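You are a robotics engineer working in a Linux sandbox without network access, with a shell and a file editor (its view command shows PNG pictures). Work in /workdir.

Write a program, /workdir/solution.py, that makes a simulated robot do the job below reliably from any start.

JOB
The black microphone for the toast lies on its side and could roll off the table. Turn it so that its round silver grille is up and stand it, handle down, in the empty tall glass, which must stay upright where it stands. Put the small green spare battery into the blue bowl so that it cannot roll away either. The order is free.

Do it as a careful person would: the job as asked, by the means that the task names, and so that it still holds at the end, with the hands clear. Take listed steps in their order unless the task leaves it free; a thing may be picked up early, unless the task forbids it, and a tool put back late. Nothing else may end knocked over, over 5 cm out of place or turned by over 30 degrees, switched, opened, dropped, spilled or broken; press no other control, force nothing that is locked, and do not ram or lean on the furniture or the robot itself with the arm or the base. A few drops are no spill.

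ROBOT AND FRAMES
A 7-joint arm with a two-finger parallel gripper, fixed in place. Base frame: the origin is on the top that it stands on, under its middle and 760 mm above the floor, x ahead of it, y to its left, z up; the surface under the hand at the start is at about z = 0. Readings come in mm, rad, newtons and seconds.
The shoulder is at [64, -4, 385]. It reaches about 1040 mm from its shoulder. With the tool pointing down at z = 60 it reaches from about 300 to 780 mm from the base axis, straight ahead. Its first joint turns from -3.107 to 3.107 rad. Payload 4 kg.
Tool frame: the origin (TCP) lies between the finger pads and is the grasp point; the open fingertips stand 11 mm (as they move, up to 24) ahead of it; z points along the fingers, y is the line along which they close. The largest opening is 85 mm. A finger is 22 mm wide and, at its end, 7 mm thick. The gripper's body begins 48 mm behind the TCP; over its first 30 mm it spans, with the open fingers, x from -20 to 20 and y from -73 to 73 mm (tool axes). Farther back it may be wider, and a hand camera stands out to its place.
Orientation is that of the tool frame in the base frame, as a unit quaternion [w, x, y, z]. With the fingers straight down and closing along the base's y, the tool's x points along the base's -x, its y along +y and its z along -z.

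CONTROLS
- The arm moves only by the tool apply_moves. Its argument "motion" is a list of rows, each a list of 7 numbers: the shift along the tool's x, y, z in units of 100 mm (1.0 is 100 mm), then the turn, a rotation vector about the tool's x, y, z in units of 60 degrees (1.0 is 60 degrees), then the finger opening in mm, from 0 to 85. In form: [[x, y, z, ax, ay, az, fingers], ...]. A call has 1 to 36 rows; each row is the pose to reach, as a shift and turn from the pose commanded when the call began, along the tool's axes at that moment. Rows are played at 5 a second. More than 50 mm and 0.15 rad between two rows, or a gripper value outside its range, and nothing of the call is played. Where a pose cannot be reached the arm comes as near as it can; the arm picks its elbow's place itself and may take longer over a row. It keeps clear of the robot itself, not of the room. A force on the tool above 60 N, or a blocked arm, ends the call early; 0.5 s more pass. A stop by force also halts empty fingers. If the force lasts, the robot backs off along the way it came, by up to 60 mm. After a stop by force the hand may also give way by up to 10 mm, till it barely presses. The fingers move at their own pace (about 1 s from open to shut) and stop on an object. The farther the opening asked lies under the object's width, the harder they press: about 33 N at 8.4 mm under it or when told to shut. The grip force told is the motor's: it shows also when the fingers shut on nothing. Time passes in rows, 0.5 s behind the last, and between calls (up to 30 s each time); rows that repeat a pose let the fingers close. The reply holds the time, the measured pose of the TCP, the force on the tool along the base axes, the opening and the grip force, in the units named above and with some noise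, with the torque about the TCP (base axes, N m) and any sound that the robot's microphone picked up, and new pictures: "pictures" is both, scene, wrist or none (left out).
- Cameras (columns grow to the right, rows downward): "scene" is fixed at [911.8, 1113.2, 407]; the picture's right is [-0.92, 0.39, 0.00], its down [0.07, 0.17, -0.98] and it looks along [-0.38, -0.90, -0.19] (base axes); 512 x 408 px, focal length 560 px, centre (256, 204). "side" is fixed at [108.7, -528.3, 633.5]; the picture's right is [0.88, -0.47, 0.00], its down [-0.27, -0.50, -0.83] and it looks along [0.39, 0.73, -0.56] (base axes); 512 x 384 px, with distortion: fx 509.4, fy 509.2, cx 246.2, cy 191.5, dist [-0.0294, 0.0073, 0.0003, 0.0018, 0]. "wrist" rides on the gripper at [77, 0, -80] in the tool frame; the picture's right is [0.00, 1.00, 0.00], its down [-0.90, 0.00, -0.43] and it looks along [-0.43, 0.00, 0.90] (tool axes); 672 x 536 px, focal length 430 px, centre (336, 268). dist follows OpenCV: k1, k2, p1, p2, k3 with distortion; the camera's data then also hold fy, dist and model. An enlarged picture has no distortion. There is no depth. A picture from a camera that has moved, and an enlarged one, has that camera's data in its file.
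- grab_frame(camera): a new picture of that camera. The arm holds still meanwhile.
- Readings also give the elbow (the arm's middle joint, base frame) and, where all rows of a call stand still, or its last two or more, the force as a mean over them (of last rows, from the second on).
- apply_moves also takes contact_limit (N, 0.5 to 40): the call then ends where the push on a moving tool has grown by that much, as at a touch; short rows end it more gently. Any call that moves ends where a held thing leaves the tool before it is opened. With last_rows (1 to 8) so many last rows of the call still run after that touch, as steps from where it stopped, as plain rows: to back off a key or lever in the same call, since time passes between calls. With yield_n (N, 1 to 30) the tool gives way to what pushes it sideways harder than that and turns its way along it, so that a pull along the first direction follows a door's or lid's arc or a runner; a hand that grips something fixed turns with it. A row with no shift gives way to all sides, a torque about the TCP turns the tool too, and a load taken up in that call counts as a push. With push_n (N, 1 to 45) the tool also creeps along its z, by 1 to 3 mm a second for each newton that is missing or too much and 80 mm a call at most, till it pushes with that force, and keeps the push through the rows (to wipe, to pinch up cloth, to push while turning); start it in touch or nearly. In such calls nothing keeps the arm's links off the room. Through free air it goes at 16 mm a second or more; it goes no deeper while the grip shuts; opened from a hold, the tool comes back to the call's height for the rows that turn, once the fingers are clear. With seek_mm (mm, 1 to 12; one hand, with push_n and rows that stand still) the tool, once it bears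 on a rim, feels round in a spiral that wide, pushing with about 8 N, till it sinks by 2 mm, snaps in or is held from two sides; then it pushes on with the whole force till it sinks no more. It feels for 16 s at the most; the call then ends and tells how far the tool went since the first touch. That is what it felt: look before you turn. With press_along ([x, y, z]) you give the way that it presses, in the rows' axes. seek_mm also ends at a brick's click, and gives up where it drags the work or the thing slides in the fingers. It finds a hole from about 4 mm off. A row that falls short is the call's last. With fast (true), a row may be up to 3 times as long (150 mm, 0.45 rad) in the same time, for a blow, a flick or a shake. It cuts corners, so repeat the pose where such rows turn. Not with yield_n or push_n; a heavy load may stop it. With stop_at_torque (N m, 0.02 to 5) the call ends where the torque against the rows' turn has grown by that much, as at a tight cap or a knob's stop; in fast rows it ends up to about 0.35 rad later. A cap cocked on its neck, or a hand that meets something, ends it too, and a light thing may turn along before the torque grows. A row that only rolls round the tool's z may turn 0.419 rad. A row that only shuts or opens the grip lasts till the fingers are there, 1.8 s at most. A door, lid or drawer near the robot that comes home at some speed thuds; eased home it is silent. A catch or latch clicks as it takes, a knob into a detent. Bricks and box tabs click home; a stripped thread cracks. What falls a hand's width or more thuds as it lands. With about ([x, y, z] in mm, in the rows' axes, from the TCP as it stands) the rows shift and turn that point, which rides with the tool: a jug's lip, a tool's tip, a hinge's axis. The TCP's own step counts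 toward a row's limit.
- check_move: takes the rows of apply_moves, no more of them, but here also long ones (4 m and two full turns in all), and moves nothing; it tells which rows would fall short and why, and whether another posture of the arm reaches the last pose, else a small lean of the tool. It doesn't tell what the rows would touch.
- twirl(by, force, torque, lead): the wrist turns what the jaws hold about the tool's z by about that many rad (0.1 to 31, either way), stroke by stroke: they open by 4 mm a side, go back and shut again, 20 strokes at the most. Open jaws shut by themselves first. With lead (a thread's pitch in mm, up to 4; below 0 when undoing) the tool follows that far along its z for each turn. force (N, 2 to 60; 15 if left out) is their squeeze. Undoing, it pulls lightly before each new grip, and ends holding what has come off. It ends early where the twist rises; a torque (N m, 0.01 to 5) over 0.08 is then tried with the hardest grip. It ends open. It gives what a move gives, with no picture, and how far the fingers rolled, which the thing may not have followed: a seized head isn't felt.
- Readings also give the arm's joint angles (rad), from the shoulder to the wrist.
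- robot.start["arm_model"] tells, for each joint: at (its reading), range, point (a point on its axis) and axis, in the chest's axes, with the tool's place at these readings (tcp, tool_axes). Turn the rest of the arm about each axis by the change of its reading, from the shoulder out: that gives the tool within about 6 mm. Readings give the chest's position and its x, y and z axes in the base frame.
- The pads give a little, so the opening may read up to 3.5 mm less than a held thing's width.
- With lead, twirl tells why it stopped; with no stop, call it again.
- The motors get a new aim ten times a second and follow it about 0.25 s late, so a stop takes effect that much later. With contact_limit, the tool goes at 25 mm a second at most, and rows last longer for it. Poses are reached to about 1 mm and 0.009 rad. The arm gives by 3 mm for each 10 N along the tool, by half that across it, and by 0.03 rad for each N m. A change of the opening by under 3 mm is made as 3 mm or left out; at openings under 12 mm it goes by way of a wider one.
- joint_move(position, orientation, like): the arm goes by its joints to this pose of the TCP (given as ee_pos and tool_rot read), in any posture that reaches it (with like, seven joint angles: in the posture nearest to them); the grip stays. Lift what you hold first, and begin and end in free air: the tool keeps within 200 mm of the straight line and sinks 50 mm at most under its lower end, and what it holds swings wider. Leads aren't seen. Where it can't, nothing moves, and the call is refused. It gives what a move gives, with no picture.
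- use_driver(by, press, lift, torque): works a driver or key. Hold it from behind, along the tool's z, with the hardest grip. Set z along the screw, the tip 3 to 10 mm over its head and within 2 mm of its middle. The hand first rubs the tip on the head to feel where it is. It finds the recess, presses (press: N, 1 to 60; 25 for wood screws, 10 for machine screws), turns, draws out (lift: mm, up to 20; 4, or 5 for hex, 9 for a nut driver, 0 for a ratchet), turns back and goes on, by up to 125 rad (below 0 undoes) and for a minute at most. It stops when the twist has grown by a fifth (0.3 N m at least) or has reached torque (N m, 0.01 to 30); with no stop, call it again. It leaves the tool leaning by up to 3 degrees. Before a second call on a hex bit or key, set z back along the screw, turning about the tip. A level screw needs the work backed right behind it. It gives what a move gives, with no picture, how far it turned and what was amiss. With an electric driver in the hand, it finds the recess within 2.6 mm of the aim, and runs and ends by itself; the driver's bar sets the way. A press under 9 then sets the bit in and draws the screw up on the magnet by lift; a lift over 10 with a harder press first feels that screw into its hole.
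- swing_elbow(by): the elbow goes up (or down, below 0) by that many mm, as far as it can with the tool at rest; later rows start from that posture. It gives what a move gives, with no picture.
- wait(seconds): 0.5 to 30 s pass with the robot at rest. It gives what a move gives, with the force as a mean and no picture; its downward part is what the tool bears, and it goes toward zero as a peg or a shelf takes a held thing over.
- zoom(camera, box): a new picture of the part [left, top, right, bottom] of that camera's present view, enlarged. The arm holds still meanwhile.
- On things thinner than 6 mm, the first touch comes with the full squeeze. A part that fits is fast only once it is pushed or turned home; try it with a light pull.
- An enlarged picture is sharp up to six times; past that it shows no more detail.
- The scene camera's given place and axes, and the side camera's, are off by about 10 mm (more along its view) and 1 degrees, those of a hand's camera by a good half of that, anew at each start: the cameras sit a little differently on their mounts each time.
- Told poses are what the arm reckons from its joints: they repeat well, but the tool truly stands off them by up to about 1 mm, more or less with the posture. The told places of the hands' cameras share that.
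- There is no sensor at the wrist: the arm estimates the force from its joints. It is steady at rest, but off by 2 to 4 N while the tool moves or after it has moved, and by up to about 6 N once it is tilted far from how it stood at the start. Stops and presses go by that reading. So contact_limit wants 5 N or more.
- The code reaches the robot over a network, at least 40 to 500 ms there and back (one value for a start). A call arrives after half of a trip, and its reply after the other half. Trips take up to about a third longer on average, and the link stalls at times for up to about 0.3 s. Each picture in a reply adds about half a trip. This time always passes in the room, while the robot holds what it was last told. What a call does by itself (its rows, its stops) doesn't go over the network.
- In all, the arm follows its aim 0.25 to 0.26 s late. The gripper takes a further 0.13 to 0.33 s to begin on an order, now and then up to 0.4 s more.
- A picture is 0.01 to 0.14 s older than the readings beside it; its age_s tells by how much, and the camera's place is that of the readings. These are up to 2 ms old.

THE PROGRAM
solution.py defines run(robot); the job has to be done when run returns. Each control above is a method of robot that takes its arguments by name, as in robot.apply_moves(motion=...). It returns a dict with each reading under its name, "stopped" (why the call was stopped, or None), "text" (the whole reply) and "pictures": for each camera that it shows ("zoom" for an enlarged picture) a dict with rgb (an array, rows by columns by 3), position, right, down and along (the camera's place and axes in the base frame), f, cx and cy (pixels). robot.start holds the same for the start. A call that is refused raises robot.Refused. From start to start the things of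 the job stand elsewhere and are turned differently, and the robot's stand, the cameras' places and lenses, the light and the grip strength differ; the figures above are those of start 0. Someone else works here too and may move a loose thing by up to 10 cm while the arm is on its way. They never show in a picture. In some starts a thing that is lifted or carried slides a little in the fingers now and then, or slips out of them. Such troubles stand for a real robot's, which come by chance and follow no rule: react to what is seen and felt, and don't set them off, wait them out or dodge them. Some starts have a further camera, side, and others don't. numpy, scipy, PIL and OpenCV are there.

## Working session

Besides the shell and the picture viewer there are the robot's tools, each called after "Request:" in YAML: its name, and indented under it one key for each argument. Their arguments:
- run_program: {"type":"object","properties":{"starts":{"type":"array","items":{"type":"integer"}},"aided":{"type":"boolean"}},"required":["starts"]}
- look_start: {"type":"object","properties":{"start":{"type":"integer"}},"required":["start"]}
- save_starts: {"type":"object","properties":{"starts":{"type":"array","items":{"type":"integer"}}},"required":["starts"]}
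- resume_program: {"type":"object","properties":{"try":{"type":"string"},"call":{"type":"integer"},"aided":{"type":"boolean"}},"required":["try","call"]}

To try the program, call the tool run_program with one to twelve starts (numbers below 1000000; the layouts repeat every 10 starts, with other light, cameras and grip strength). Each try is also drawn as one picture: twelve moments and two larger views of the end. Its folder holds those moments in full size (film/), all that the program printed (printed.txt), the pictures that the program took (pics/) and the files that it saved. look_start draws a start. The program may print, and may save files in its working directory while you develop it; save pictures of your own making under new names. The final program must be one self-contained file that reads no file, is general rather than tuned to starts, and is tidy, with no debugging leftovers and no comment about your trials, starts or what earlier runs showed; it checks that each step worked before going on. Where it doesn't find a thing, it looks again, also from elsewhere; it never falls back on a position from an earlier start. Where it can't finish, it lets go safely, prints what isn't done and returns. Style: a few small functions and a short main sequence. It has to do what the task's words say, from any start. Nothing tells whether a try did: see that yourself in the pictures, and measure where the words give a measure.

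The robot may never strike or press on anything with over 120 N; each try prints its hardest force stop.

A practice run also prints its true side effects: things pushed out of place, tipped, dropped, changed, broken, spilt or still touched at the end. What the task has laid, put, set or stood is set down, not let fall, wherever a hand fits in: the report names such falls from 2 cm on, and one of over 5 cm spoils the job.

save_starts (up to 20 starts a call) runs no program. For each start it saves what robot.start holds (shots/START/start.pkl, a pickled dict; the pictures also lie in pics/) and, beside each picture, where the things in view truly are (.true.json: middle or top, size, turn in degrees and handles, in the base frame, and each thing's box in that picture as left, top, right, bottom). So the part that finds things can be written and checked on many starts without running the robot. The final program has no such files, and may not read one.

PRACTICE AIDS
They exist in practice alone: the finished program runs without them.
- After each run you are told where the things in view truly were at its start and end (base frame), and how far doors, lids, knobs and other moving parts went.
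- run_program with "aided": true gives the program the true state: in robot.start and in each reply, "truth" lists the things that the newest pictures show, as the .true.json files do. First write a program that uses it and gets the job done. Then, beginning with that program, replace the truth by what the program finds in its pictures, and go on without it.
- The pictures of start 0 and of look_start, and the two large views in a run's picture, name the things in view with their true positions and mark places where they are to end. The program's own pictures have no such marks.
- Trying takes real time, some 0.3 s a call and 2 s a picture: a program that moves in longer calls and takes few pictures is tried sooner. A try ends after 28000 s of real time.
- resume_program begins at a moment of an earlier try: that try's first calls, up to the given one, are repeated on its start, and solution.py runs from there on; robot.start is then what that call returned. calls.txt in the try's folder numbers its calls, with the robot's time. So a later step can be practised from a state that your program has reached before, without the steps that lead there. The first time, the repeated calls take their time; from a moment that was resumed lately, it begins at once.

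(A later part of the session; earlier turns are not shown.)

Request:
run_program:
  starts: [0,1,2,3,4,5,6,8,9,10]
  aided: true

```text
start 0: the program ran to its end; ended at 34 s after 17 calls; force stops 0; side effects: microphone is still touched; picture: runs/004_start0/film.png
truly, at the start (base frame, mm): microphone middle [451.0, 209.0, 21.0], turned 180.0 degrees; glass top [341.0, 37.0, 11.0], turned -157.0 degrees; aa battery middle [547.0, -169.0, 7.0], turned 82.0 degrees; small bowl middle [670.0, 20.0, 31.0], turned -90.0 degrees; fork middle [351.0, 419.0, 6.0], turned -88.0 degrees; sausage slice middle [165.0, 347.0, 13.0], turned -90.0 degrees; soup plate middle [148.0, 371.0, 24.0], turned -1.0 degrees; glass charger plate middle [150.0, 370.0, 10.0], turned 96.0 degrees; boiled egg half middle [129.0, 373.0, 17.0], turned -98.0 degrees; tall glass middle [341.0, 37.0, 68.0], turned -157.0 degrees; soup spoon middle [653.0, 420.0, 7.0], turned -90.0 degrees
truly, at the end (base frame, mm): microphone middle [339.0, 42.0, 376.0], turned -148.0 degrees; glass top [341.0, 37.0, 11.0], turned -157.0 degrees; aa battery middle [547.0, -169.0, 7.0], turned 82.0 degrees; small bowl middle [670.0, 20.0, 31.0], turned -90.0 degrees; tall glass middle [341.0, 37.0, 68.0], turned -157.0 degrees
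J shut 13.2 37.3 33.1 [451.0, 209.0, 21.0] -180.0 87 in tool [-33.3  -0.1  28.1]
micshut t 14.4 F [1.5, 1.0, -0.3] M [0.0, -0.02, -0.15] open 37.3 32.3 None
OBJ shut 14.4 37.3 32.3 [451.0, 209.0, 21.0] -180.0 87 in tool [-33.3  -0.1  28.1]
lift t 15.5 err [-0.1  0.7 -1. ] 0.0 F [0.2, 1.6, -3.8] M [0.13, -0.27, -0.01] open 34.7 32.8 q [0.796, 1.117, 0.009, 1.417, 0.393, 1.004, 0.501] None
OBJ lift 15.5 34.7 32.8 [451.0, 211.0, 27.0] -180.0 87 in tool [-31.5   0.   28.5]
lift t 16.7 err [-0.5 -1.   0.5] 0.002 F [0.1, 1.5, -4.6] M [-0.09, -0.15, -0.35] open 34.7 32.9 q [0.794, 1.101, 0.007, 1.424, 0.393, 1.016, 0.506] None
OBJ lift 16.7 34.7 32.9 [450.0, 210.0, 35.0] -180.0 87 in tool [-31.2  -0.5  29. ]
lift t 17.9 err [0.5 0.2 0. ] 0.0 F [0.2, 1.1, -4.5] M [-0.11, -0.42, -0.16] open 34.7 32.9 q [0.792, 1.084, 0.005, 1.428, 0.391, 1.026, 0.51] None
OBJ lift 17.9 34.7 32.9 [451.0, 210.0, 43.0] -180.0 87 in tool [-31.4   0.   29.1]
lift t 19.0 err [-0.2 -0.1  0.4] 0.002 F [1.1, 0.3, -4.9] M [0.06, -0.02, -0.21] open 34.7 33.2 q [0.792, 1.07, 0.003, 1.429, 0.389, 1.04, 0.513] None
OBJ lift 19.0 34.7 33.2 [451.0, 210.0, 52.0] -180.0 87 in tool [-31.6   0.2  28.5]
lift2 t 21.6 err [0.1 0.4 0.2] 0.002 F [0.0, 1.0, -3.9] M [-0.04, -0.26, -0.17] open 34.7 32.9 q [0.768, 0.684, -0.042, 1.264, 0.358, 1.564, 0.696] None
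OBJ high 21.6 34.7 32.9 [451.0, 211.0, 312.0] -180.0 87 in tool [-31.    0.1  28.4]
micshut t 22.8 F [-0.1, 0.7, -3.8] M [0.0, -0.24, -0.16] open 34.7 32.8 None
OBJ rest 22.8 34.7 32.8 [451.0, 211.0, 312.0] -180.0 87 in tool [-31.2   0.1  28.2]
  like 0.39 [-0.78  0.72 -0.38  1.82 -0.47  1.55  2.58]
jm 30.6 [-0.1  0.5  0. ] [-0.805, 0.737, -0.417, 1.808, -0.454, 1.536, 2.56] None
OBJ above 30.6 34.7 32.8 [339.0, 42.0, 286.0] -148.0 6 in tool [-31.4  -0.1  28.1]
up t 31.8 err [ 0.3 -0.5 -0.1] 0.006 F [-2.1, -1.5, -2.1] M [0.33, -0.11, -0.31] open 34.7 33.0 q [-0.815, 0.679, -0.433, 1.787, -0.471, 1.602, 2.524] None
OBJ up 31.8 34.7 33.0 [339.0, 42.0, 316.0] -148.0 5 in tool [-31.   -0.2  28.7]
up t 32.7 err [-0.2 -0.3  0.6] 0.007 F [-2.3, -1.3, -3.2] M [0.54, 0.15, -0.67] open 34.7 32.6 q [-0.831, 0.63, -0.447, 1.763, -0.496, 1.672, 2.487] None
OBJ up 32.7 34.7 32.6 [339.0, 42.0, 346.0] -149.0 6 in tool [-31.8   0.1  28.8]
up t 33.7 err [ 0.1  0.4 -0.2] 0.005 F [-2.5, -2.4, -4.4] M [0.52, -0.14, -0.61] open 34.7 32.8 q [-0.82, 0.572, -0.438, 1.724, -0.518, 1.749, 2.454] None
OBJ up 33.7 34.7 32.8 [339.0, 42.0, 376.0] -148.0 5 in tool [-31.5  -0.1  28.7]

start 1: the program ran to its end; ended at 41 s after 17 calls; force stops 0; side effects: microphone is still touched; picture: runs/004_start1/film.png
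truly, at the start (base frame, mm): microphone middle [451.0, 159.0, 21.0], turned 180.0 degrees; glass top [515.0, -263.0, 11.0], turned 82.0 degrees; aa battery middle [514.0, -189.0, 7.0], turned 72.0 degrees; small bowl middle [670.0, -30.0, 31.0], turned -90.0 degrees; tall glass middle [515.0, -263.0, 68.0], turned 82.0 degrees; fork middle [650.0, -303.0, 6.0], turned 93.0 degrees
truly, at the end (base frame, mm): microphone middle [517.0, -261.0, 373.0], turned 144.0 degrees; glass top [515.0, -263.0, 11.0], turned 82.0 degrees; aa battery middle [514.0, -189.0, 7.0], turned 72.0 degrees; small bowl middle [670.0, -30.0, 31.0], turned -90.0 degrees; tall glass middle [515.0, -263.0, 68.0], turned 82.0 degrees; fork middle [650.0, -303.0, 6.0], turned 93.0 degrees
None
OBJ shut 17.8 35.3 39.5 [451.0, 160.0, 21.0] -179.0 87 in tool [-31.2  -0.3  28.6]
micshut t 19.1 F [1.0, -1.5, 3.8] M [0.22, -0.08, -0.06] open 35.3 39.0 None
OBJ shut 19.1 35.3 39.0 [451.0, 160.0, 21.0] -179.0 87 in tool [-31.2  -0.3  28.6]
lift t 20.6 err [ 0.1  2.  -1.3] 0.005 F [0.4, 0.7, -2.5] M [0.04, 0.07, 0.07] open 35.3 39.0 q [0.737, 1.073, 0.021, 1.553, 0.442, 0.904, 0.506] None
OBJ lift 20.6 35.3 39.0 [451.0, 162.0, 28.0] -180.0 87 in tool [-31.1  -0.3  28.6]
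lift t 22.0 err [-0.3 -1.6 -0.5] 0.009 F [-0.8, -1.9, -3.9] M [0.23, -0.12, 0.04] open 35.3 38.2 q [0.733, 1.052, 0.023, 1.569, 0.436, 0.901, 0.504] None
OBJ lift 22.0 35.3 38.2 [451.0, 160.0, 36.0] -180.0 87 in tool [-31.9   0.2  28.1]
lift t 23.4 err [0.1 0.1 0.4] 0.004 F [0.0, 0.4, -2.0] M [0.02, -0.13, 0.02] open 35.3 38.1 q [0.733, 1.038, 0.017, 1.569, 0.438, 0.92, 0.518] None
OBJ lift 23.4 35.3 38.1 [451.0, 160.0, 44.0] -180.0 87 in tool [-31.7  -0.1  28.6]
lift t 24.9 err [0.9 0.8 0.1] 0.007 F [-0.9, 0.6, -2.1] M [0.02, -0.19, 0.08] open 35.3 39.0 q [0.737, 1.023, 0.019, 1.571, 0.438, 0.932, 0.517] None
OBJ lift 24.9 35.3 39.0 [452.0, 161.0, 52.0] -180.0 87 in tool [-31.4  -0.2  28.7]
lift2 t 27.9 err [-0.2 -0.2 -0.3] 0.007 F [0.7, 0.0, -2.4] M [0.08, 0.13, -0.05] open 35.3 38.7 q [0.7, 0.613, -0.038, 1.4, 0.379, 1.487, 0.733] None
OBJ high 27.9 35.3 38.7 [452.0, 161.0, 312.0] -180.0 88 in tool [-31.3   0.4  28.3]
micshut t 29.4 F [0.1, 0.3, -2.7] M [0.04, 0.05, -0.05] open 35.3 39.0 None
OBJ rest 29.4 35.3 39.0 [451.0, 161.0, 313.0] -180.0 88 in tool [-31.5  -0.3  27.7]
  like 0.5 [-1.08  0.81 -0.    1.53 -1.06  1.46  2.38]
jm 36.8 [-0.3 -0.1  0.2] [-1.094, 0.806, -0.024, 1.536, -1.051, 1.45, 2.372] None
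OBJ above 36.8 35.3 38.6 [517.0, -262.0, 283.0] 144.0 3 in tool [-35.5   0.8  27.1]
up t 38.1 err [ 0.2  0.  -0.6] 0.004 F [0.6, 0.7, -2.6] M [0.06, 0.22, -0.11] open 35.3 38.9 q [-1.093, 0.763, -0.026, 1.506, -1.038, 1.489, 2.309] None
OBJ up 38.1 35.3 38.9 [517.0, -262.0, 313.0] 144.0 3 in tool [-34.9   0.7  26.8]
up t 39.4 err [-0.1  0.2 -0.4] 0.002 F [-0.6, 2.2, -4.2] M [0.21, -0.08, -0.22] open 35.3 39.1 q [-1.096, 0.716, -0.03, 1.491, -1.04, 1.517, 2.251] None
OBJ up 39.4 35.3 39.1 [517.0, -261.0, 342.0] 144.0 3 in tool [-35.2   0.3  27.6]
up t 40.5 err [-0.1  0.3  0.6] 0.002 F [0.5, 0.3, -4.4] M [0.22, 0.06, -0.22] open 35.3 38.1 q [-1.098, 0.672, -0.031, 1.457, -1.037, 1.552, 2.185] None
OBJ up 40.5 35.3 38.1 [517.0, -261.0, 373.0] 144.0 3 in tool [-34.9   0.5  27.3]

start 2: the program ran to its end; ended at 33 s after 17 calls; force stops 0; side effects: microphone is still touched; picture: runs/004_start2/film.png
truly, at the start (base frame, mm): microphone middle [171.0, 396.0, 21.0], turned -135.0 degrees; glass top [321.0, 174.0, 11.0], turned 18.0 degrees; aa battery middle [225.0, 182.0, 7.0], turned -106.0 degrees; small bowl middle [459.0, 417.0, 31.0], turned -45.0 degrees; soup spoon middle [164.0, 688.0, 7.0], turned -45.0 degrees; fork middle [-48.0, 473.0, 6.0], turned -43.0 degrees; tall glass middle [321.0, 174.0, 68.0], turned 18.0 degrees; boiled egg half middle [353.0, 776.0, 17.0], turned 41.0 degrees; soup plate middle [338.0, 791.0, 24.0], turned -44.0 degrees; glass charger plate middle [339.0, 792.0, 10.0], turned 87.0 degrees
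truly, at the end (base frame, mm): microphone middle [315.0, 179.0, 377.0], turned -123.0 degrees; glass top [321.0, 174.0, 11.0], turned 18.0 degrees; aa battery middle [225.0, 182.0, 7.0], turned -106.0 degrees; small bowl middle [459.0, 417.0, 31.0], turned -45.0 degrees; tall glass middle [321.0, 174.0, 68.0], turned 18.0 degrees
 shut 12.4 35.6 18.7 [171.0, 396.0, 21.0] -135.0 87 in tool [-32.3   0.1  28. ]
micshut t 13.6 F [0.9, -0.1, 4.5] M [0.11, 0.23, 0.05] open 35.6 19.0 None
OBJ shut 13.6 35.6 19.0 [171.0, 396.0, 21.0] -135.0 87 in tool [-32.3   0.1  28. ]
lift t 14.7 err [-1.2  0.3 -0.1] 0.004 F [-0.4, 0.8, -0.3] M [0.07, 0.19, -0.1] open 35.2 18.3 q [1.614, 1.077, 0.005, 1.541, 0.405, 0.934, 0.436] None
OBJ lift 14.7 35.2 18.3 [170.0, 397.0, 27.0] -134.0 84 in tool [-31.2   0.8  29.4]
lift t 15.8 err [ 0.2  0.  -0.6] 0.008 F [0.1, 0.9, -1.5] M [0.02, 0.04, -0.14] open 35.2 18.1 q [1.607, 1.066, -0.002, 1.532, 0.398, 0.958, 0.445] None
OBJ lift 15.8 35.2 18.1 [169.0, 397.0, 33.0] -134.0 84 in tool [-29.6   0.3  30.3]
lift t 16.9 err [0.1 0.3 0.3] 0.004 F [-0.1, 0.6, -2.4] M [0.11, -0.07, -0.25] open 35.2 18.4 q [1.607, 1.047, -0.003, 1.541, 0.401, 0.965, 0.452] None
OBJ lift 16.9 35.2 18.4 [170.0, 397.0, 41.0] -134.0 83 in tool [-30.3   0.4  31. ]
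lift t 18.0 err [ 0.1 -0.3  0.2] 0.007 F [0.0, 0.3, -2.2] M [0.08, 0.02, -0.13] open 35.2 19.0 q [1.611, 1.03, -0.002, 1.552, 0.403, 0.97, 0.447] None
OBJ lift 18.0 35.2 19.0 [170.0, 397.0, 50.0] -134.0 83 in tool [-30.4   0.3  30.1]
lift2 t 20.6 err [-0.8  0.1  0.2] 0.007 F [1.4, 1.0, -1.8] M [0.06, 0.15, -0.08] open 35.2 18.9 q [1.588, 0.621, -0.044, 1.384, 0.347, 1.524, 0.637] None
OBJ high 20.6 35.2 18.9 [169.0, 397.0, 309.0] -134.0 83 in tool [-29.7   0.4  31.3]
micshut t 21.8 F [1.3, 1.1, -1.8] M [0.05, 0.11, -0.09] open 35.2 18.1 None
OBJ rest 21.8 35.2 18.1 [169.0, 397.0, 309.0] -134.0 83 in tool [-29.8   0.4  31. ]
  like 0.39 [-0.27  0.75 -0.37  1.73 -0.5   1.57  2.54]
jm 29.4 [0.1 0.2 0.3] [-0.291, 0.768, -0.401, 1.724, -0.483, 1.562, 2.524] None
OBJ above 29.4 35.2 18.1 [315.0, 179.0, 287.0] -123.0 10 in tool [-29.7  -0.4  30.3]
up t 30.5 err [ 0.1 -0.2  0.1] 0.002 F [1.8, 1.2, -4.2] M [0.08, 0.24, -0.08] open 35.2 18.1 q [-0.302, 0.716, -0.417, 1.703, -0.499, 1.621, 2.484] None
OBJ up 30.5 35.2 18.1 [315.0, 179.0, 317.0] -123.0 10 in tool [-29.6  -0.3  30.6]
up t 31.4 err [-0.1  0.1 -0.1] 0.003 F [1.2, 0.0, -5.1] M [0.32, 0.3, -0.23] open 35.2 18.4 q [-0.312, 0.665, -0.433, 1.676, -0.518, 1.684, 2.442] None
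OBJ up 31.4 35.2 18.4 [315.0, 179.0, 347.0] -123.0 10 in tool [-29.5  -0.3  30.5]
up t 32.5 err [ 0.   0.  -0.1] 0.004 F [1.6, 0.0, -4.3] M [0.18, 0.29, -0.36] open 35.2 18.3 q [-0.321, 0.62, -0.445, 1.642, -0.539, 1.749, 2.398] None
OBJ up 32.5 35.2 18.3 [315.0, 179.0, 377.0] -123.0 10 in tool [-29.5  -0.3  30.4]

start 3: the program ran to its end; ended at 36 s after 17 calls; force stops 0; side effects: microphone is still touched; picture: runs/004_start3/film.png
truly, at the start (base frame, mm): microphone middle [401.0, 159.0, 21.0], turned 180.0 degrees; glass top [398.0, -287.0, 11.0], turned 105.0 degrees; aa battery middle [513.0, 195.0, 7.0], turned 35.0 degrees; small bowl middle [620.0, -30.0, 31.0], turned -90.0 degrees; tall glass middle [398.0, -287.0, 68.0], turned 105.0 degrees; fork middle [600.0, -303.0, 6.0], turned 93.0 degrees; boiled egg half middle [780.0, -252.0, 17.0], turned -111.0 degrees
truly, at the end (base frame, mm): microphone middle [402.0, -282.0, 376.0], turned 148.0 degrees; glass top [398.0, -287.0, 11.0], turned 105.0 degrees; aa battery middle [513.0, 195.0, 7.0], turned 35.0 degrees; small bowl middle [620.0, -30.0, 31.0], turned -90.0 degrees; tall glass middle [398.0, -287.0, 68.0], turned 105.0 degrees
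e
OBJ shut 16.7 37.5 38.7 [401.0, 159.0, 21.0] -180.0 87 in tool [-33.1   0.1  29. ]
micshut t 17.7 F [0.9, -0.6, 2.8] M [0.14, 0.05, 0.07] open 37.5 38.1 None
OBJ shut 17.7 37.5 38.1 [401.0, 159.0, 21.0] -180.0 87 in tool [-33.1   0.1  29. ]
lift t 19.1 err [-0.8  0.4 -0.6] 0.005 F [1.8, 1.3, 0.0] M [0.07, 0.19, -0.19] open 35.2 41.3 q [0.812, 1.031, 0.03, 1.703, 0.431, 0.813, 0.415] None
OBJ lift 19.1 35.2 41.3 [400.0, 161.0, 27.0] -180.0 87 in tool [-31.1  -0.1  29.4]
lift t 20.1 err [ 0.2 -0.3  0.1] 0.005 F [1.6, 1.1, -0.8] M [-0.13, -0.04, -0.08] open 35.2 41.4 q [0.808, 1.012, 0.028, 1.707, 0.429, 0.826, 0.421] None
OBJ lift 20.1 35.2 41.4 [400.0, 161.0, 35.0] -180.0 87 in tool [-30.8  -0.3  29.3]
lift t 21.1 err [ 0.2 -0.1  0. ] 0.006 F [2.0, 1.8, -1.4] M [-0.21, 0.14, -0.06] open 35.2 41.6 q [0.81, 0.998, 0.024, 1.707, 0.431, 0.845, 0.431] None
OBJ lift 21.1 35.2 41.6 [401.0, 161.0, 43.0] -179.0 87 in tool [-30.5   0.1  29.5]
lift t 22.1 err [-0.1 -0.3  0.2] 0.006 F [2.0, -1.1, -0.2] M [0.22, 0.22, -0.14] open 35.2 40.7 q [0.806, 0.981, 0.021, 1.71, 0.429, 0.86, 0.436] None
OBJ lift 22.1 35.2 40.7 [401.0, 160.0, 51.0] -179.0 87 in tool [-31.    0.2  30. ]
lift2 t 24.4 err [-0.6  0.   0.1] 0.003 F [1.7, 0.7, -1.2] M [-0.05, 0.19, -0.13] open 35.2 41.6 q [0.759, 0.527, -0.049, 1.55, 0.356, 1.442, 0.649] None
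OBJ high 24.4 35.2 41.6 [400.0, 160.0, 311.0] -180.0 87 in tool [-31.1   0.1  30. ]
micshut t 25.4 F [1.8, 0.6, -1.1] M [-0.01, 0.24, -0.12] open 35.2 40.8 None
OBJ rest 25.4 35.2 40.8 [400.0, 160.0, 311.0] -180.0 87 in tool [-31.2  -0.   29.5]
  like 0.42 [-1.48  0.83 -0.34  1.54 -0.71  1.49  2.36]
jm 32.7 [0.2 0.  0.3] [-1.473, 0.836, -0.33, 1.529, -0.707, 1.491, 2.358] None
OBJ above 32.7 35.2 41.1 [402.0, -282.0, 286.0] 148.0 6 in tool [-31.   -0.3  29.6]
up t 33.5 err [-1.1 -0.7  0.4] 0.008 F [1.5, 0.9, -4.2] M [0.04, -0.01, -0.34] open 35.2 41.1 q [-1.485, 0.794, -0.342, 1.508, -0.721, 1.543, 2.316] None
OBJ up 33.5 35.2 41.1 [402.0, -282.0, 316.0] 148.0 6 in tool [-31.2  -0.   30.5]
up t 34.5 err [ 0.5  0.8 -0.2] 0.003 F [0.8, -0.7, -3.4] M [0.09, -0.04, -0.3] open 35.2 40.8 q [-1.485, 0.745, -0.349, 1.482, -0.728, 1.587, 2.262] None
OBJ up 34.5 35.2 40.8 [402.0, -282.0, 346.0] 148.0 6 in tool [-31.2   0.2  29.9]
up t 35.4 err [0.1 0.3 0. ] 0.004 F [1.0, 0.0, -3.2] M [0.06, 0.11, -0.34] open 35.2 40.9 q [-1.489, 0.703, -0.358, 1.449, -0.742, 1.635, 2.21] None
OBJ up 35.4 35.2 40.9 [402.0, -282.0, 376.0] 148.0 6 in tool [-31.2   0.3  29.7]

start 4: the program ran to its end; ended at 36 s after 17 calls; force stops 0; side effects: microphone is still touched; picture: runs/004_start4/film.png
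truly, at the start (base frame, mm): microphone middle [451.0, 159.0, 21.0], turned 180.0 degrees; glass top [567.0, -352.0, 11.0], turned 101.0 degrees; aa battery middle [424.0, -275.0, 7.0], turned -108.0 degrees; small bowl middle [670.0, -30.0, 31.0], turned -90.0 degrees; tall glass middle [567.0, -352.0, 68.0], turned 101.0 degrees; fork middle [650.0, -303.0, 6.0], turned 93.0 degrees; boiled egg half middle [830.0, -253.0, 17.0], turned -111.0 degrees; soup plate middle [850.0, -263.0, 24.0], turned 98.0 degrees; glass charger plate middle [850.0, -260.0, 10.0], turned -141.0 degrees
truly, at the end (base frame, mm): microphone middle [571.0, -348.0, 376.0], turned 140.0 degrees; glass top [567.0, -352.0, 11.0], turned 101.0 degrees; aa battery middle [424.0, -275.0, 7.0], turned -108.0 degrees; small bowl middle [670.0, -30.0, 31.0], turned -90.0 degrees; tall glass middle [567.0, -352.0, 68.0], turned 101.0 degrees; fork middle [650.0, -303.0, 6.0], turned 93.0 degrees
OBJ shut 16.7 35.3 32.8 [452.0, 160.0, 21.0] -180.0 87 in tool [-31.3  -0.   28.7]
micshut t 17.7 F [-0.9, -1.2, 0.5] M [-0.21, 0.13, -0.08] open 35.3 33.1 None
OBJ shut 17.7 35.3 33.1 [452.0, 160.0, 21.0] -180.0 87 in tool [-31.3  -0.   28.7]
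lift t 19.0 err [-0.3  1.3 -1.7] 0.007 F [-0.8, 0.3, -5.8] M [-0.2, 0.1, -0.02] open 35.3 32.9 q [0.728, 1.07, 0.009, 1.564, 0.457, 0.894, 0.489] None
OBJ lift 19.0 35.3 32.9 [452.0, 161.0, 27.0] -180.0 87 in tool [-31.6   0.4  29. ]
lift t 20.0 err [ 0.2 -0.6  0.9] 0.004 F [0.0, 0.7, -5.0] M [-0.12, 0.06, -0.1] open 35.3 32.8 q [0.737, 1.056, 0.024, 1.557, 0.435, 0.916, 0.515] None
OBJ lift 20.0 35.3 32.8 [452.0, 160.0, 37.0] -180.0 87 in tool [-32.2   0.3  28.4]
lift t 21.3 err [-0.4  0.3  0. ] 0.004 F [0.8, -0.2, -5.9] M [-0.04, 0.15, -0.11] open 35.3 32.7 q [0.737, 1.04, 0.021, 1.562, 0.433, 0.929, 0.518] None
OBJ lift 21.3 35.3 32.7 [451.0, 161.0, 45.0] -180.0 87 in tool [-31.6  -0.3  28.1]
lift t 22.5 err [ 0.8 -0.1 -0.4] 0.004 F [0.4, -0.2, -5.6] M [-0.04, 0.17, -0.03] open 35.3 32.5 q [0.735, 1.025, 0.019, 1.562, 0.433, 0.941, 0.525] None
OBJ lift 22.5 35.3 32.5 [452.0, 161.0, 52.0] -180.0 87 in tool [-31.2  -0.1  28.6]
lift2 t 24.9 err [-1.6  0.1 -0.2] 0.004 F [0.7, 1.0, -5.4] M [-0.17, 0.23, -0.13] open 35.3 32.7 q [0.703, 0.602, -0.038, 1.415, 0.38, 1.471, 0.726] None
OBJ high 24.9 35.3 32.7 [450.0, 161.0, 312.0] -180.0 87 in tool [-31.5  -0.7  28.3]
micshut t 26.0 F [0.8, 1.1, -5.1] M [-0.19, 0.26, -0.12] open 35.3 32.3 None
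OBJ rest 26.0 35.3 32.3 [450.0, 161.0, 312.0] -180.0 87 in tool [-31.2  -0.8  28.6]
  like 0.5 [-1.08  0.96 -0.    1.18 -1.09  1.5   2.17]
jm 32.6 [-0.7 -0.5 -0.6] [-1.077, 0.962, 0.014, 1.18, -1.101, 1.513, 2.176] None
OBJ above 32.6 35.3 32.4 [570.0, -349.0, 285.0] 140.0 6 in tool [-31.8  -0.3  28.4]
up t 33.6 err [0.4 0.6 0.6] 0.003 F [-1.9, -1.3, -0.5] M [0.1, -0.29, 0.16] open 35.3 32.5 q [-1.079, 0.922, 0.01, 1.159, -1.096, 1.539, 2.121] None
OBJ up 33.6 35.3 32.5 [571.0, -349.0, 316.0] 140.0 6 in tool [-31.4   0.5  28.3]
up t 34.4 err [ 0.2  0.9 -1.5] 0.014 F [-1.7, -0.6, -1.4] M [0.07, -0.41, 0.13] open 35.3 32.7 q [-1.075, 0.878, 0.01, 1.138, -1.089, 1.559, 2.054] None
OBJ up 34.4 35.3 32.7 [570.0, -348.0, 344.0] 139.0 5 in tool [-32.   -0.2  28. ]
up t 35.5 err [-0.1 -0.6  1.3] 0.004 F [-0.1, -0.8, -2.0] M [0.18, -0.37, 0.28] open 35.3 32.7 q [-1.082, 0.855, 0.0, 1.091, -1.091, 1.599, 2.0] None
OBJ up 35.5 35.3 32.7 [571.0, -348.0, 376.0] 140.0 6 in tool [-31.2  -0.   28.4]

start 5: the program ran to its end; ended at 35 s after 17 calls; force stops 0; side effects: microphone is still touched; picture: runs/004_start5/film.png
truly, at the start (base frame, mm): microphone middle [451.0, 159.0, 21.0], turned 180.0 degrees; glass top [480.0, -303.0, 11.0], turned -105.0 degrees; aa battery middle [449.0, -99.0, 7.0], turned -97.0 degrees; small bowl middle [670.0, -30.0, 31.0], turned -90.0 degrees; tall glass middle [480.0, -303.0, 68.0], turned -105.0 degrees; fork middle [650.0, -303.0, 6.0], turned 93.0 degrees
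truly, at the end (base frame, mm): microphone middle [501.0, -286.0, 382.0], turned 137.0 degrees; glass top [480.0, -303.0, 11.0], turned -105.0 degrees; aa battery middle [449.0, -99.0, 7.0], turned -97.0 degrees; small bowl middle [670.0, -30.0, 31.0], turned -90.0 degrees; tall glass middle [480.0, -303.0, 68.0], turned -105.0 degrees; fork middle [650.0, -303.0, 6.0], turned 93.0 degrees
.0, 159.0, 21.0] -180.0 87 in tool [-33.6  -0.6  28. ]
micshut t 17.9 F [-2.6, 1.7, 0.8] M [0.01, -0.23, 0.08] open 37.6 33.3 None
OBJ shut 17.9 37.6 33.3 [451.0, 159.0, 21.0] -180.0 87 in tool [-33.6   0.4  28. ]
lift t 18.9 err [-0.7 -0.2  0.1] 0.005 F [-1.6, -0.6, -3.0] M [-0.06, -0.08, -0.07] open 36.7 33.9 q [0.735, 1.07, 0.017, 1.566, 0.447, 0.892, 0.496] None
OBJ lift 18.9 36.7 33.9 [450.0, 160.0, 26.0] -179.0 84 in tool [-31.2  -0.1  30. ]
lift t 19.9 err [ 0.4  0.4 -0.2] 0.002 F [-1.2, 1.4, -3.1] M [-0.2, -0.08, -0.04] open 36.1 33.6 q [0.737, 1.056, 0.017, 1.564, 0.445, 0.909, 0.499] None
OBJ lift 19.9 36.1 33.6 [451.0, 161.0, 31.0] -179.0 81 in tool [-29.2   0.5  32.4]
lift t 20.9 err [-0.2 -0.7  0.5] 0.002 F [-1.3, 0.3, -4.2] M [-0.24, -0.15, -0.18] open 35.6 34.0 q [0.733, 1.038, 0.014, 1.571, 0.443, 0.92, 0.504] None
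OBJ lift 20.9 35.6 34.0 [450.0, 162.0, 37.0] -178.0 79 in tool [-26.5  -0.3  33.8]
lift t 21.9 err [ 0.1  0.  -0.3] 0.004 F [-0.7, 0.6, -3.0] M [0.05, -0.07, -0.15] open 35.6 34.0 q [0.733, 1.023, 0.012, 1.574, 0.443, 0.932, 0.51] None
OBJ lift 21.9 35.6 34.0 [450.0, 162.0, 45.0] -178.0 79 in tool [-26.6  -0.5  33.5]
lift2 t 24.3 err [ 1.3 -0.9 -0.1] 0.005 F [-0.5, 1.5, -3.4] M [-0.15, -0.07, -0.11] open 35.2 34.0 q [0.689, 0.607, -0.051, 1.408, 0.384, 1.48, 0.733] None
OBJ high 24.3 35.2 34.0 [452.0, 165.0, 295.0] -177.0 72 in tool [-18.6   0.4  40.4]
micshut t 25.3 F [-0.7, 1.5, -3.0] M [-0.14, -0.09, -0.09] open 35.2 33.3 None
OBJ rest 25.3 35.2 33.3 [452.0, 165.0, 295.0] -177.0 71 in tool [-18.8   0.2  40.3]
  like 0.5 [-1.18  0.8  -0.    1.56 -1.06  1.46  2.39]
jm 32.3 [-0.6 -0.2  0.2] [-1.203, 0.796, -0.023, 1.559, -1.045, 1.45, 2.386] None
OBJ above 32.3 35.2 33.6 [500.0, -286.0, 292.0] 137.0 26 in tool [-17.   -0.3  45.5]
up t 33.3 err [ 0.5  0.4 -0.1] 0.003 F [-1.5, -0.6, -3.6] M [0.01, -0.36, -0.31] open 35.2 34.1 q [-1.203, 0.747, -0.026, 1.539, -1.038, 1.482, 2.325] None
OBJ up 33.3 35.2 34.1 [501.0, -286.0, 322.0] 137.0 26 in tool [-16.7   0.3  45.6]
up t 34.2 err [-0.2  0.1  0.5] 0.005 F [-1.7, -0.9, -3.0] M [0.12, -0.34, -0.15] open 35.2 33.8 q [-1.206, 0.702, -0.03, 1.517, -1.038, 1.517, 2.271] None
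OBJ up 34.2 35.2 33.8 [501.0, -286.0, 353.0] 137.0 26 in tool [-16.5   0.3  45.4]
up t 35.2 err [ 0.6  0.  -0.7] 0.003 F [-0.8, -1.3, -2.1] M [-0.12, 0.02, -0.11] open 35.2 33.9 q [-1.204, 0.663, -0.031, 1.478, -1.033, 1.555, 2.197] None
OBJ up 35.2 35.2 33.9 [501.0, -286.0, 382.0] 137.0 26 in tool [-16.7   0.1  45.2]

start 6: the program ran to its end; ended at 35 s after 17 calls; force stops 0; side effects: microphone is still touched; picture: runs/004_start6/film.png
truly, at the start (base frame, mm): microphone middle [431.0, -207.0, 21.0], turned 135.0 degrees; glass top [131.0, -209.0, 11.0], turned -16.0 degrees; aa battery middle [159.0, -544.0, 7.0], turned 102.0 degrees; small bowl middle [453.0, -495.0, 31.0], turned -135.0 degrees; tall glass middle [131.0, -209.0, 68.0], turned -16.0 degrees
truly, at the end (base frame, mm): microphone middle [135.0, -205.0, 376.0], turned 148.0 degrees; glass top [131.0, -209.0, 11.0], turned -16.0 degrees; aa battery middle [159.0, -544.0, 7.0], turned 102.0 degrees; small bowl middle [453.0, -495.0, 31.0], turned -135.0 degrees; tall glass middle [131.0, -209.0, 68.0], turned -16.0 degrees
14.4 37.7 22.3 [431.0, -206.0, 21.0] 135.0 87 in tool [-32.7  -1.   28.1]
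micshut t 15.4 F [-1.3, -0.8, 1.6] M [-0.03, -0.05, 0.15] open 37.7 23.2 None
OBJ shut 15.4 37.7 23.2 [431.0, -206.0, 21.0] 135.0 87 in tool [-32.7  -1.   28.1]
lift t 16.6 err [-0.2  0.5 -1.2] 0.007 F [0.8, -0.6, -2.5] M [0.0, 0.0, 0.05] open 35.1 22.6 q [-0.119, 1.056, 0.051, 1.616, 0.471, 0.826, 0.55] None
OBJ lift 16.6 35.1 22.6 [433.0, -205.0, 26.0] 135.0 86 in tool [-30.3   0.3  28.8]
lift t 17.6 err [0.3 0.4 0.6] 0.008 F [0.5, -0.4, -2.6] M [-0.01, -0.09, 0.12] open 35.1 22.6 q [-0.117, 1.042, 0.045, 1.611, 0.469, 0.853, 0.562] None
OBJ lift 17.6 35.1 22.6 [433.0, -204.0, 35.0] 136.0 87 in tool [-30.   -0.6  28.6]
lift t 18.7 err [ 0.5 -0.9  0.5] 0.007 F [-0.1, 0.2, -3.0] M [-0.14, -0.04, 0.06] open 35.1 22.6 q [-0.117, 1.023, 0.047, 1.623, 0.471, 0.855, 0.562] None
OBJ lift 18.7 35.1 22.6 [433.0, -205.0, 43.0] 136.0 87 in tool [-30.2  -1.1  29.1]
lift t 19.9 err [-1.1  0.   0. ] 0.003 F [0.1, 0.8, -3.0] M [-0.2, -0.42, 0.06] open 35.1 22.8 q [-0.122, 1.005, 0.045, 1.627, 0.466, 0.867, 0.565] None
OBJ lift 19.9 35.1 22.8 [432.0, -205.0, 51.0] 135.0 86 in tool [-30.2  -0.6  29.1]
lift2 t 22.4 err [-0.3  0.   0.8] 0.006 F [0.1, -1.3, -3.5] M [-0.15, -0.01, -0.07] open 35.1 22.8 q [-0.154, 0.572, -0.005, 1.464, 0.393, 1.421, 0.808] None
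OBJ high 22.4 35.1 22.8 [432.0, -205.0, 312.0] 135.0 86 in tool [-30.1  -0.3  28.8]
micshut t 23.5 F [0.0, -1.3, -3.5] M [-0.14, -0.04, -0.05] open 35.1 22.5 None
OBJ rest 23.5 35.1 22.5 [432.0, -205.0, 311.0] 135.0 86 in tool [-30.2  -0.7  29. ]
  like 0.34 [-2.31  0.79 -0.73  1.86 -0.21  1.55  2.46]
jm 31.4 [0.2 0.5 0.1] [-2.3, 0.805, -0.705, 1.845, -0.206, 1.555, 2.473] None
OBJ above 31.4 35.1 23.2 [136.0, -205.0, 286.0] 148.0 6 in tool [-31.1   1.2  29. ]
up t 32.2 err [-0.3 -1.2 -0.3] 0.005 F [1.1, 1.4, -2.5] M [-0.18, 0.18, 0.0] open 35.1 22.9 q [-2.314, 0.747, -0.726, 1.822, -0.237, 1.625, 2.454] None
OBJ up 32.2 35.1 22.9 [135.0, -205.0, 316.0] 148.0 6 in tool [-30.6  -0.1  29.4]
up t 33.3 err [0.3 0.7 0.8] 0.005 F [0.5, 0.4, -2.8] M [-0.01, 0.16, 0.17] open 35.1 23.3 q [-2.328, 0.695, -0.745, 1.794, -0.272, 1.702, 2.433] None
OBJ up 33.3 35.1 23.3 [136.0, -205.0, 347.0] 148.0 7 in tool [-30.7   1.   29. ]
up t 34.2 err [-0.1  0.1 -0.2] 0.008 F [-0.2, 1.8, -3.5] M [-0.07, 0.06, -0.15] open 35.1 22.9 q [-2.339, 0.635, -0.761, 1.759, -0.305, 1.777, 2.403] None
OBJ up 34.2 35.1 22.9 [135.0, -205.0, 377.0] 148.0 6 in tool [-30.6   0.6  28.5]

start 8: the program ran to its end; ended at 36 s after 17 calls; force stops 0; side effects: microphone is still touched; picture: runs/004_start8/film.png
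truly, at the start (base frame, mm): microphone middle [401.0, 159.0, 21.0], turned 180.0 degrees; glass top [274.0, -146.0, 11.0], turned 45.0 degrees; aa battery middle [466.0, -268.0, 7.0], turned 25.0 degrees; small bowl middle [620.0, -30.0, 31.0], turned -90.0 degrees; tall glass middle [274.0, -146.0, 68.0], turned 45.0 degrees; fork middle [600.0, -303.0, 6.0], turned 93.0 degrees
truly, at the end (base frame, mm): microphone middle [277.0, -139.0, 378.0], turned 170.0 degrees; glass top [274.0, -146.0, 11.0], turned 45.0 degrees; aa battery middle [466.0, -268.0, 7.0], turned 25.0 degrees; small bowl middle [620.0, -30.0, 31.0], turned -90.0 degrees; tall glass middle [274.0, -146.0, 68.0], turned 45.0 degrees
t 16.0 35.2 40.1 [401.0, 160.0, 21.0] -180.0 87 in tool [-31.3  -0.4  28.3]
micshut t 17.0 F [-1.1, 0.5, 4.0] M [-0.31, -0.17, 0.23] open 35.2 39.8 None
OBJ shut 17.0 35.2 39.8 [401.0, 160.0, 21.0] -180.0 87 in tool [-31.3  -0.4  28.3]
lift t 18.0 err [-0.4  1.2 -1.5] 0.003 F [-1.0, 2.9, -0.1] M [-0.26, -0.22, 0.12] open 35.2 40.2 q [0.806, 1.033, 0.023, 1.698, 0.44, 0.82, 0.412] None
OBJ lift 18.0 35.2 40.2 [401.0, 161.0, 28.0] -180.0 87 in tool [-31.6   0.1  28.2]
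lift t 19.1 err [0.4 0.1 0.5] 0.0 F [-0.3, 3.0, -1.2] M [-0.23, -0.19, -0.06] open 35.2 39.8 q [0.803, 1.016, 0.019, 1.702, 0.436, 0.834, 0.417] None
OBJ lift 19.1 35.2 39.8 [401.0, 161.0, 37.0] -180.0 87 in tool [-31.9  -0.4  27.8]
lift t 20.1 err [-0.4 -0.4  0. ] 0.007 F [0.1, 2.4, -2.1] M [-0.32, -0.29, -0.05] open 35.2 39.3 q [0.81, 0.997, 0.023, 1.712, 0.438, 0.841, 0.412] None
OBJ lift 20.1 35.2 39.3 [401.0, 160.0, 45.0] -180.0 88 in tool [-32.4  -0.1  28.2]
lift t 21.2 err [0.5 0.3 0.1] 0.004 F [-0.6, 1.9, -1.5] M [-0.3, -0.33, 0.08] open 35.2 40.4 q [0.799, 0.983, 0.012, 1.703, 0.433, 0.867, 0.431] None
OBJ lift 21.2 35.2 40.4 [401.0, 161.0, 53.0] -180.0 88 in tool [-31.7  -0.4  27.9]
lift2 t 23.6 err [-0.8  0.2  1.1] 0.005 F [-1.0, 2.7, -0.5] M [-0.37, -0.21, 0.04] open 35.2 39.9 q [0.77, 0.525, -0.033, 1.546, 0.349, 1.44, 0.66] None
OBJ high 23.6 35.2 39.9 [400.0, 161.0, 314.0] -180.0 87 in tool [-32.   -0.7  27.9]
micshut t 24.7 F [-0.9, 2.9, -0.2] M [-0.34, -0.16, 0.08] open 35.2 40.1 None
OBJ rest 24.7 35.2 40.1 [400.0, 161.0, 313.0] -180.0 87 in tool [-32.   -0.7  28.3]
  like 0.36 [-1.56  0.69 -0.39  1.89 -0.45  1.53  2.61]
jm 32.6 [-0.   0.   0.3] [-1.555, 0.702, -0.379, 1.878, -0.449, 1.529, 2.621] None
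OBJ above 32.6 34.8 40.1 [277.0, -139.0, 288.0] 170.0 10 in tool [-28.9   0.4  29.7]
up t 33.6 err [0.1 0.2 0.1] 0.006 F [0.0, 0.4, -2.3] M [-0.25, -0.24, 0.07] open 34.8 39.4 q [-1.56, 0.639, -0.391, 1.855, -0.464, 1.602, 2.578] None
OBJ up 33.6 34.8 39.4 [276.0, -139.0, 318.0] 170.0 10 in tool [-29.   -0.3  29.4]
up t 34.5 err [-0.5 -0.5 -0.2] 0.005 F [1.3, 0.3, -3.4] M [0.04, -0.13, 0.21] open 34.8 39.8 q [-1.574, 0.583, -0.403, 1.829, -0.483, 1.674, 2.552] None
OBJ up 34.5 34.8 39.8 [276.0, -139.0, 348.0] 170.0 10 in tool [-28.6  -0.2  29.9]
up t 35.5 err [ 0.6 -0.1 -0.3] 0.009 F [0.5, -0.2, -3.0] M [-0.02, -0.18, 0.15] open 34.8 39.9 q [-1.578, 0.541, -0.414, 1.789, -0.504, 1.754, 2.513] None
OBJ up 35.5 34.8 39.9 [277.0, -139.0, 378.0] 170.0 10 in tool [-28.5   0.2  29.7]

start 9: the program ran to its end; ended at 35 s after 17 calls; force stops 0; side effects: microphone is still touched; picture: runs/004_start9/film.png
truly, at the start (base frame, mm): microphone middle [401.0, 209.0, 21.0], turned 180.0 degrees; glass top [471.0, -136.0, 11.0], turned 145.0 degrees; aa battery middle [461.0, 153.0, 7.0], turned -99.0 degrees; small bowl middle [620.0, 20.0, 31.0], turned -90.0 degrees; tall glass middle [471.0, -136.0, 68.0], turned 145.0 degrees; fork middle [600.0, -253.0, 6.0], turned 93.0 degrees
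truly, at the end (base frame, mm): microphone middle [474.0, -125.0, 377.0], turned 171.0 degrees; glass top [471.0, -136.0, 11.0], turned 145.0 degrees; aa battery middle [461.0, 153.0, 7.0], turned -99.0 degrees; small bowl middle [620.0, 20.0, 31.0], turned -90.0 degrees; tall glass middle [471.0, -136.0, 68.0], turned 145.0 degrees; fork middle [600.0, -253.0, 6.0], turned 93.0 degrees
 36.8 25.1 [401.0, 209.0, 21.0] -180.0 87 in tool [-33.1  -0.5  28.9]
micshut t 15.4 F [-0.6, -0.3, -1.6] M [-0.06, 0.19, 0.08] open 36.8 24.9 None
OBJ shut 15.4 36.8 24.9 [401.0, 209.0, 21.0] 180.0 87 in tool [-33.1  -0.5  28.9]
lift t 16.6 err [ 0.6  0.2 -0.3] 0.006 F [-0.7, -0.7, -4.4] M [-0.28, -0.02, -0.06] open 35.8 24.8 q [0.857, 1.073, -0.002, 1.553, 0.394, 0.935, 0.415] None
OBJ lift 16.6 35.8 24.8 [402.0, 210.0, 26.0] -179.0 84 in tool [-31.   -0.4  31. ]
lift t 17.8 err [-0.7  0.1  0.6] 0.005 F [0.7, 0.3, -3.2] M [-0.37, 0.1, -0.11] open 35.5 25.0 q [0.855, 1.056, -0.003, 1.555, 0.389, 0.953, 0.415] None
OBJ lift 17.8 35.5 25.0 [401.0, 211.0, 32.0] -179.0 81 in tool [-28.9  -0.3  32.9]
lift t 19.0 err [ 0.7  0.3 -0.7] 0.004 F [1.1, -0.9, -4.4] M [-0.09, 0.22, -0.13] open 35.5 24.9 q [0.866, 1.04, 0.014, 1.56, 0.367, 0.956, 0.436] None
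OBJ lift 19.0 35.5 24.9 [402.0, 211.0, 38.0] -179.0 81 in tool [-28.6  -0.   34.1]
lift t 20.4 err [-0.1 -0.1  0.7] 0.008 F [0.7, -0.6, -3.4] M [-0.13, 0.22, -0.08] open 35.5 24.9 q [0.871, 1.021, 0.017, 1.569, 0.374, 0.963, 0.436] None
OBJ lift 20.4 35.5 24.9 [402.0, 211.0, 47.0] -178.0 81 in tool [-28.6  -0.4  33.9]
lift2 t 22.9 err [ 0.3 -0.5 -0.6] 0.006 F [0.8, -1.5, -4.7] M [-0.06, 0.22, -0.12] open 35.5 25.2 q [0.831, 0.611, -0.038, 1.398, 0.326, 1.525, 0.623] None
OBJ high 22.9 35.5 25.2 [402.0, 211.0, 306.0] -179.0 80 in tool [-28.1  -0.2  33.9]
micshut t 24.1 F [0.5, -1.0, -4.4] M [-0.08, 0.21, -0.07] open 35.5 24.8 None
OBJ rest 24.1 35.5 24.8 [402.0, 211.0, 306.0] -179.0 80 in tool [-27.9  -0.3  34.3]
  like 0.42 [-1.11  0.82 -0.34  1.57 -0.7   1.48  2.37]
jm 31.6 [-0.6 -0.4 -0.2] [-1.115, 0.827, -0.346, 1.564, -0.7, 1.482, 2.377] None
OBJ above 31.6 35.5 25.1 [474.0, -125.0, 287.0] 171.0 13 in tool [-27.5  -0.3  33.9]
up t 32.7 err [0.4 0.3 0.1] 0.005 F [0.2, 0.2, -4.0] M [0.14, 0.04, 0.09] open 35.5 24.8 q [-1.117, 0.777, -0.354, 1.541, -0.707, 1.529, 2.318] None
OBJ up 32.7 35.5 24.8 [474.0, -125.0, 317.0] 171.0 13 in tool [-27.6  -0.2  33.7]
up t 33.6 err [0.6 0.6 0.8] 0.004 F [0.5, 1.3, -4.7] M [0.14, -0.1, 0.07] open 35.5 24.9 q [-1.124, 0.73, -0.367, 1.517, -0.719, 1.574, 2.274] None
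OBJ up 33.6 35.5 24.9 [475.0, -125.0, 347.0] 171.0 13 in tool [-28.5   0.   33.7]
up t 34.6 err [-0.4 -0.7 -0.9] 0.002 F [-1.2, -0.5, -5.7] M [0.36, -0.19, -0.04] open 35.5 24.2 q [-1.129, 0.693, -0.375, 1.484, -0.733, 1.627, 2.22] None
OBJ up 34.6 35.5 24.2 [474.0, -125.0, 377.0] 171.0 13 in tool [-27.6  -0.6  33.7]

start 10: the program ran to its end; ended at 36 s after 17 calls; force stops 0; side effects: microphone is still touched; picture: runs/004_start10/film.png
truly, at the start (base frame, mm): microphone middle [451.0, 209.0, 21.0], turned 180.0 degrees; glass top [341.0, 37.0, 11.0], turned -157.0 degrees; aa battery middle [547.0, -169.0, 7.0], turned 82.0 degrees; small bowl middle [670.0, 20.0, 31.0], turned -90.0 degrees; fork middle [351.0, 419.0, 6.0], turned -88.0 degrees; tall glass middle [341.0, 37.0, 68.0], turned -157.0 degrees; sausage slice middle [165.0, 347.0, 13.0], turned -90.0 degrees; soup plate middle [148.0, 371.0, 24.0], turned -1.0 degrees; glass charger plate middle [150.0, 370.0, 10.0], turned 96.0 degrees; boiled egg half middle [129.0, 373.0, 17.0], turned -98.0 degrees
truly, at the end (base frame, mm): microphone middle [334.0, 54.0, 381.0], turned -151.0 degrees; glass top [341.0, 37.0, 11.0], turned -156.0 degrees; aa battery middle [547.0, -169.0, 7.0], turned 82.0 degrees; small bowl middle [670.0, 20.0, 31.0], turned -90.0 degrees; tall glass middle [341.0, 37.0, 68.0], turned -156.0 degrees
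t 14.4 38.1 28.6 [450.0, 209.0, 21.0] -180.0 87 in tool [-34.2  -0.7  27.9]
micshut t 15.7 F [-2.0, 0.9, 0.1] M [-0.17, -0.36, 0.54] open 38.1 29.2 None
OBJ shut 15.7 38.1 29.2 [450.0, 209.0, 21.0] -180.0 87 in tool [-34.2  -0.7  27.9]
lift t 17.0 err [ 0.1 -0.1 -0.1] 0.002 F [-0.9, 0.4, -3.5] M [-0.09, -0.17, 0.55] open 37.7 27.2 q [0.805, 1.115, 0.023, 1.421, 0.379, 0.998, 0.511] None
OBJ lift 17.0 37.7 27.2 [451.0, 209.0, 26.0] -179.0 84 in tool [-32.6   0.1  30.5]
lift t 18.2 err [-0.2 -0.7  0.5] 0.008 F [1.0, 1.3, -3.2] M [-0.24, 0.03, 0.09] open 37.1 26.6 q [0.805, 1.105, 0.021, 1.415, 0.377, 1.025, 0.518] None
OBJ lift 18.2 37.1 26.6 [450.0, 210.0, 32.0] -179.0 81 in tool [-29.7  -0.5  32.2]
lift t 19.4 err [ 0.   0.6 -0.6] 0.0 F [0.0, 0.7, -3.1] M [-0.01, -0.11, 0.36] open 36.7 25.2 q [0.803, 1.086, 0.021, 1.428, 0.377, 1.023, 0.518] None
OBJ lift 19.4 36.7 25.2 [451.0, 211.0, 36.0] -178.0 79 in tool [-27.9   0.3  34.8]
lift t 20.6 err [-0.2 -0.6  0. ] 0.0 F [0.2, -0.2, -4.4] M [-0.14, 0.13, 0.26] open 36.7 24.4 q [0.803, 1.068, 0.019, 1.433, 0.377, 1.033, 0.522] None
OBJ lift 20.6 36.7 24.4 [451.0, 212.0, 41.0] -178.0 76 in tool [-25.1   0.5  36.7]
lift2 t 23.3 err [-1.  -0.4 -0.1] 0.009 F [-0.2, 1.4, -3.1] M [-0.09, -0.15, 0.36] open 35.4 29.5 q [0.777, 0.674, -0.028, 1.283, 0.349, 1.545, 0.7] None
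OBJ high 23.3 35.4 29.5 [450.0, 214.0, 297.0] -178.0 72 in tool [-21.5   0.3  38.8]
micshut t 24.5 F [1.1, 0.9, -2.2] M [0.09, 0.05, 0.3] open 35.4 29.6 None
OBJ rest 24.5 35.4 29.6 [450.0, 215.0, 298.0] -178.0 73 in tool [-21.1  -0.1  37.9]
  like 0.39 [-0.78  0.72 -0.38  1.82 -0.47  1.55  2.58]
jm 32.2 [-0.3  0.4  0.1] [-0.798, 0.735, -0.408, 1.808, -0.457, 1.539, 2.564] None
OBJ above 32.2 35.4 29.6 [334.0, 55.0, 291.0] -151.0 20 in tool [-21.1   0.7  38.7]
up t 33.2 err [ 0.5 -0.1 -0.2] 0.005 F [-1.6, 1.9, -2.0] M [-0.12, -0.18, -0.05] open 35.4 29.4 q [-0.815, 0.679, -0.424, 1.792, -0.478, 1.6, 2.534] None
OBJ up 33.2 35.4 29.4 [334.0, 55.0, 321.0] -151.0 20 in tool [-20.9  -0.1  38.8]
up t 34.5 err [ 0.2 -0.3  0.5] 0.006 F [-1.4, 2.2, -3.6] M [-0.04, 0.13, -0.24] open 35.4 29.6 q [-0.822, 0.623, -0.436, 1.761, -0.497, 1.672, 2.487] None
OBJ up 34.5 35.4 29.6 [334.0, 54.0, 351.0] -151.0 20 in tool [-21.5  -0.4  38.6]
up t 35.6 err [-0.6  0.4  0. ] 0.004 F [-2.0, 1.2, -4.4] M [0.27, 0.06, -0.36] open 35.4 29.3 q [-0.829, 0.578, -0.45, 1.724, -0.517, 1.745, 2.449] None
OBJ up 35.6 35.4 29.3 [333.0, 55.0, 381.0] -151.0 20 in tool [-21.3  -0.4  39.1]
```

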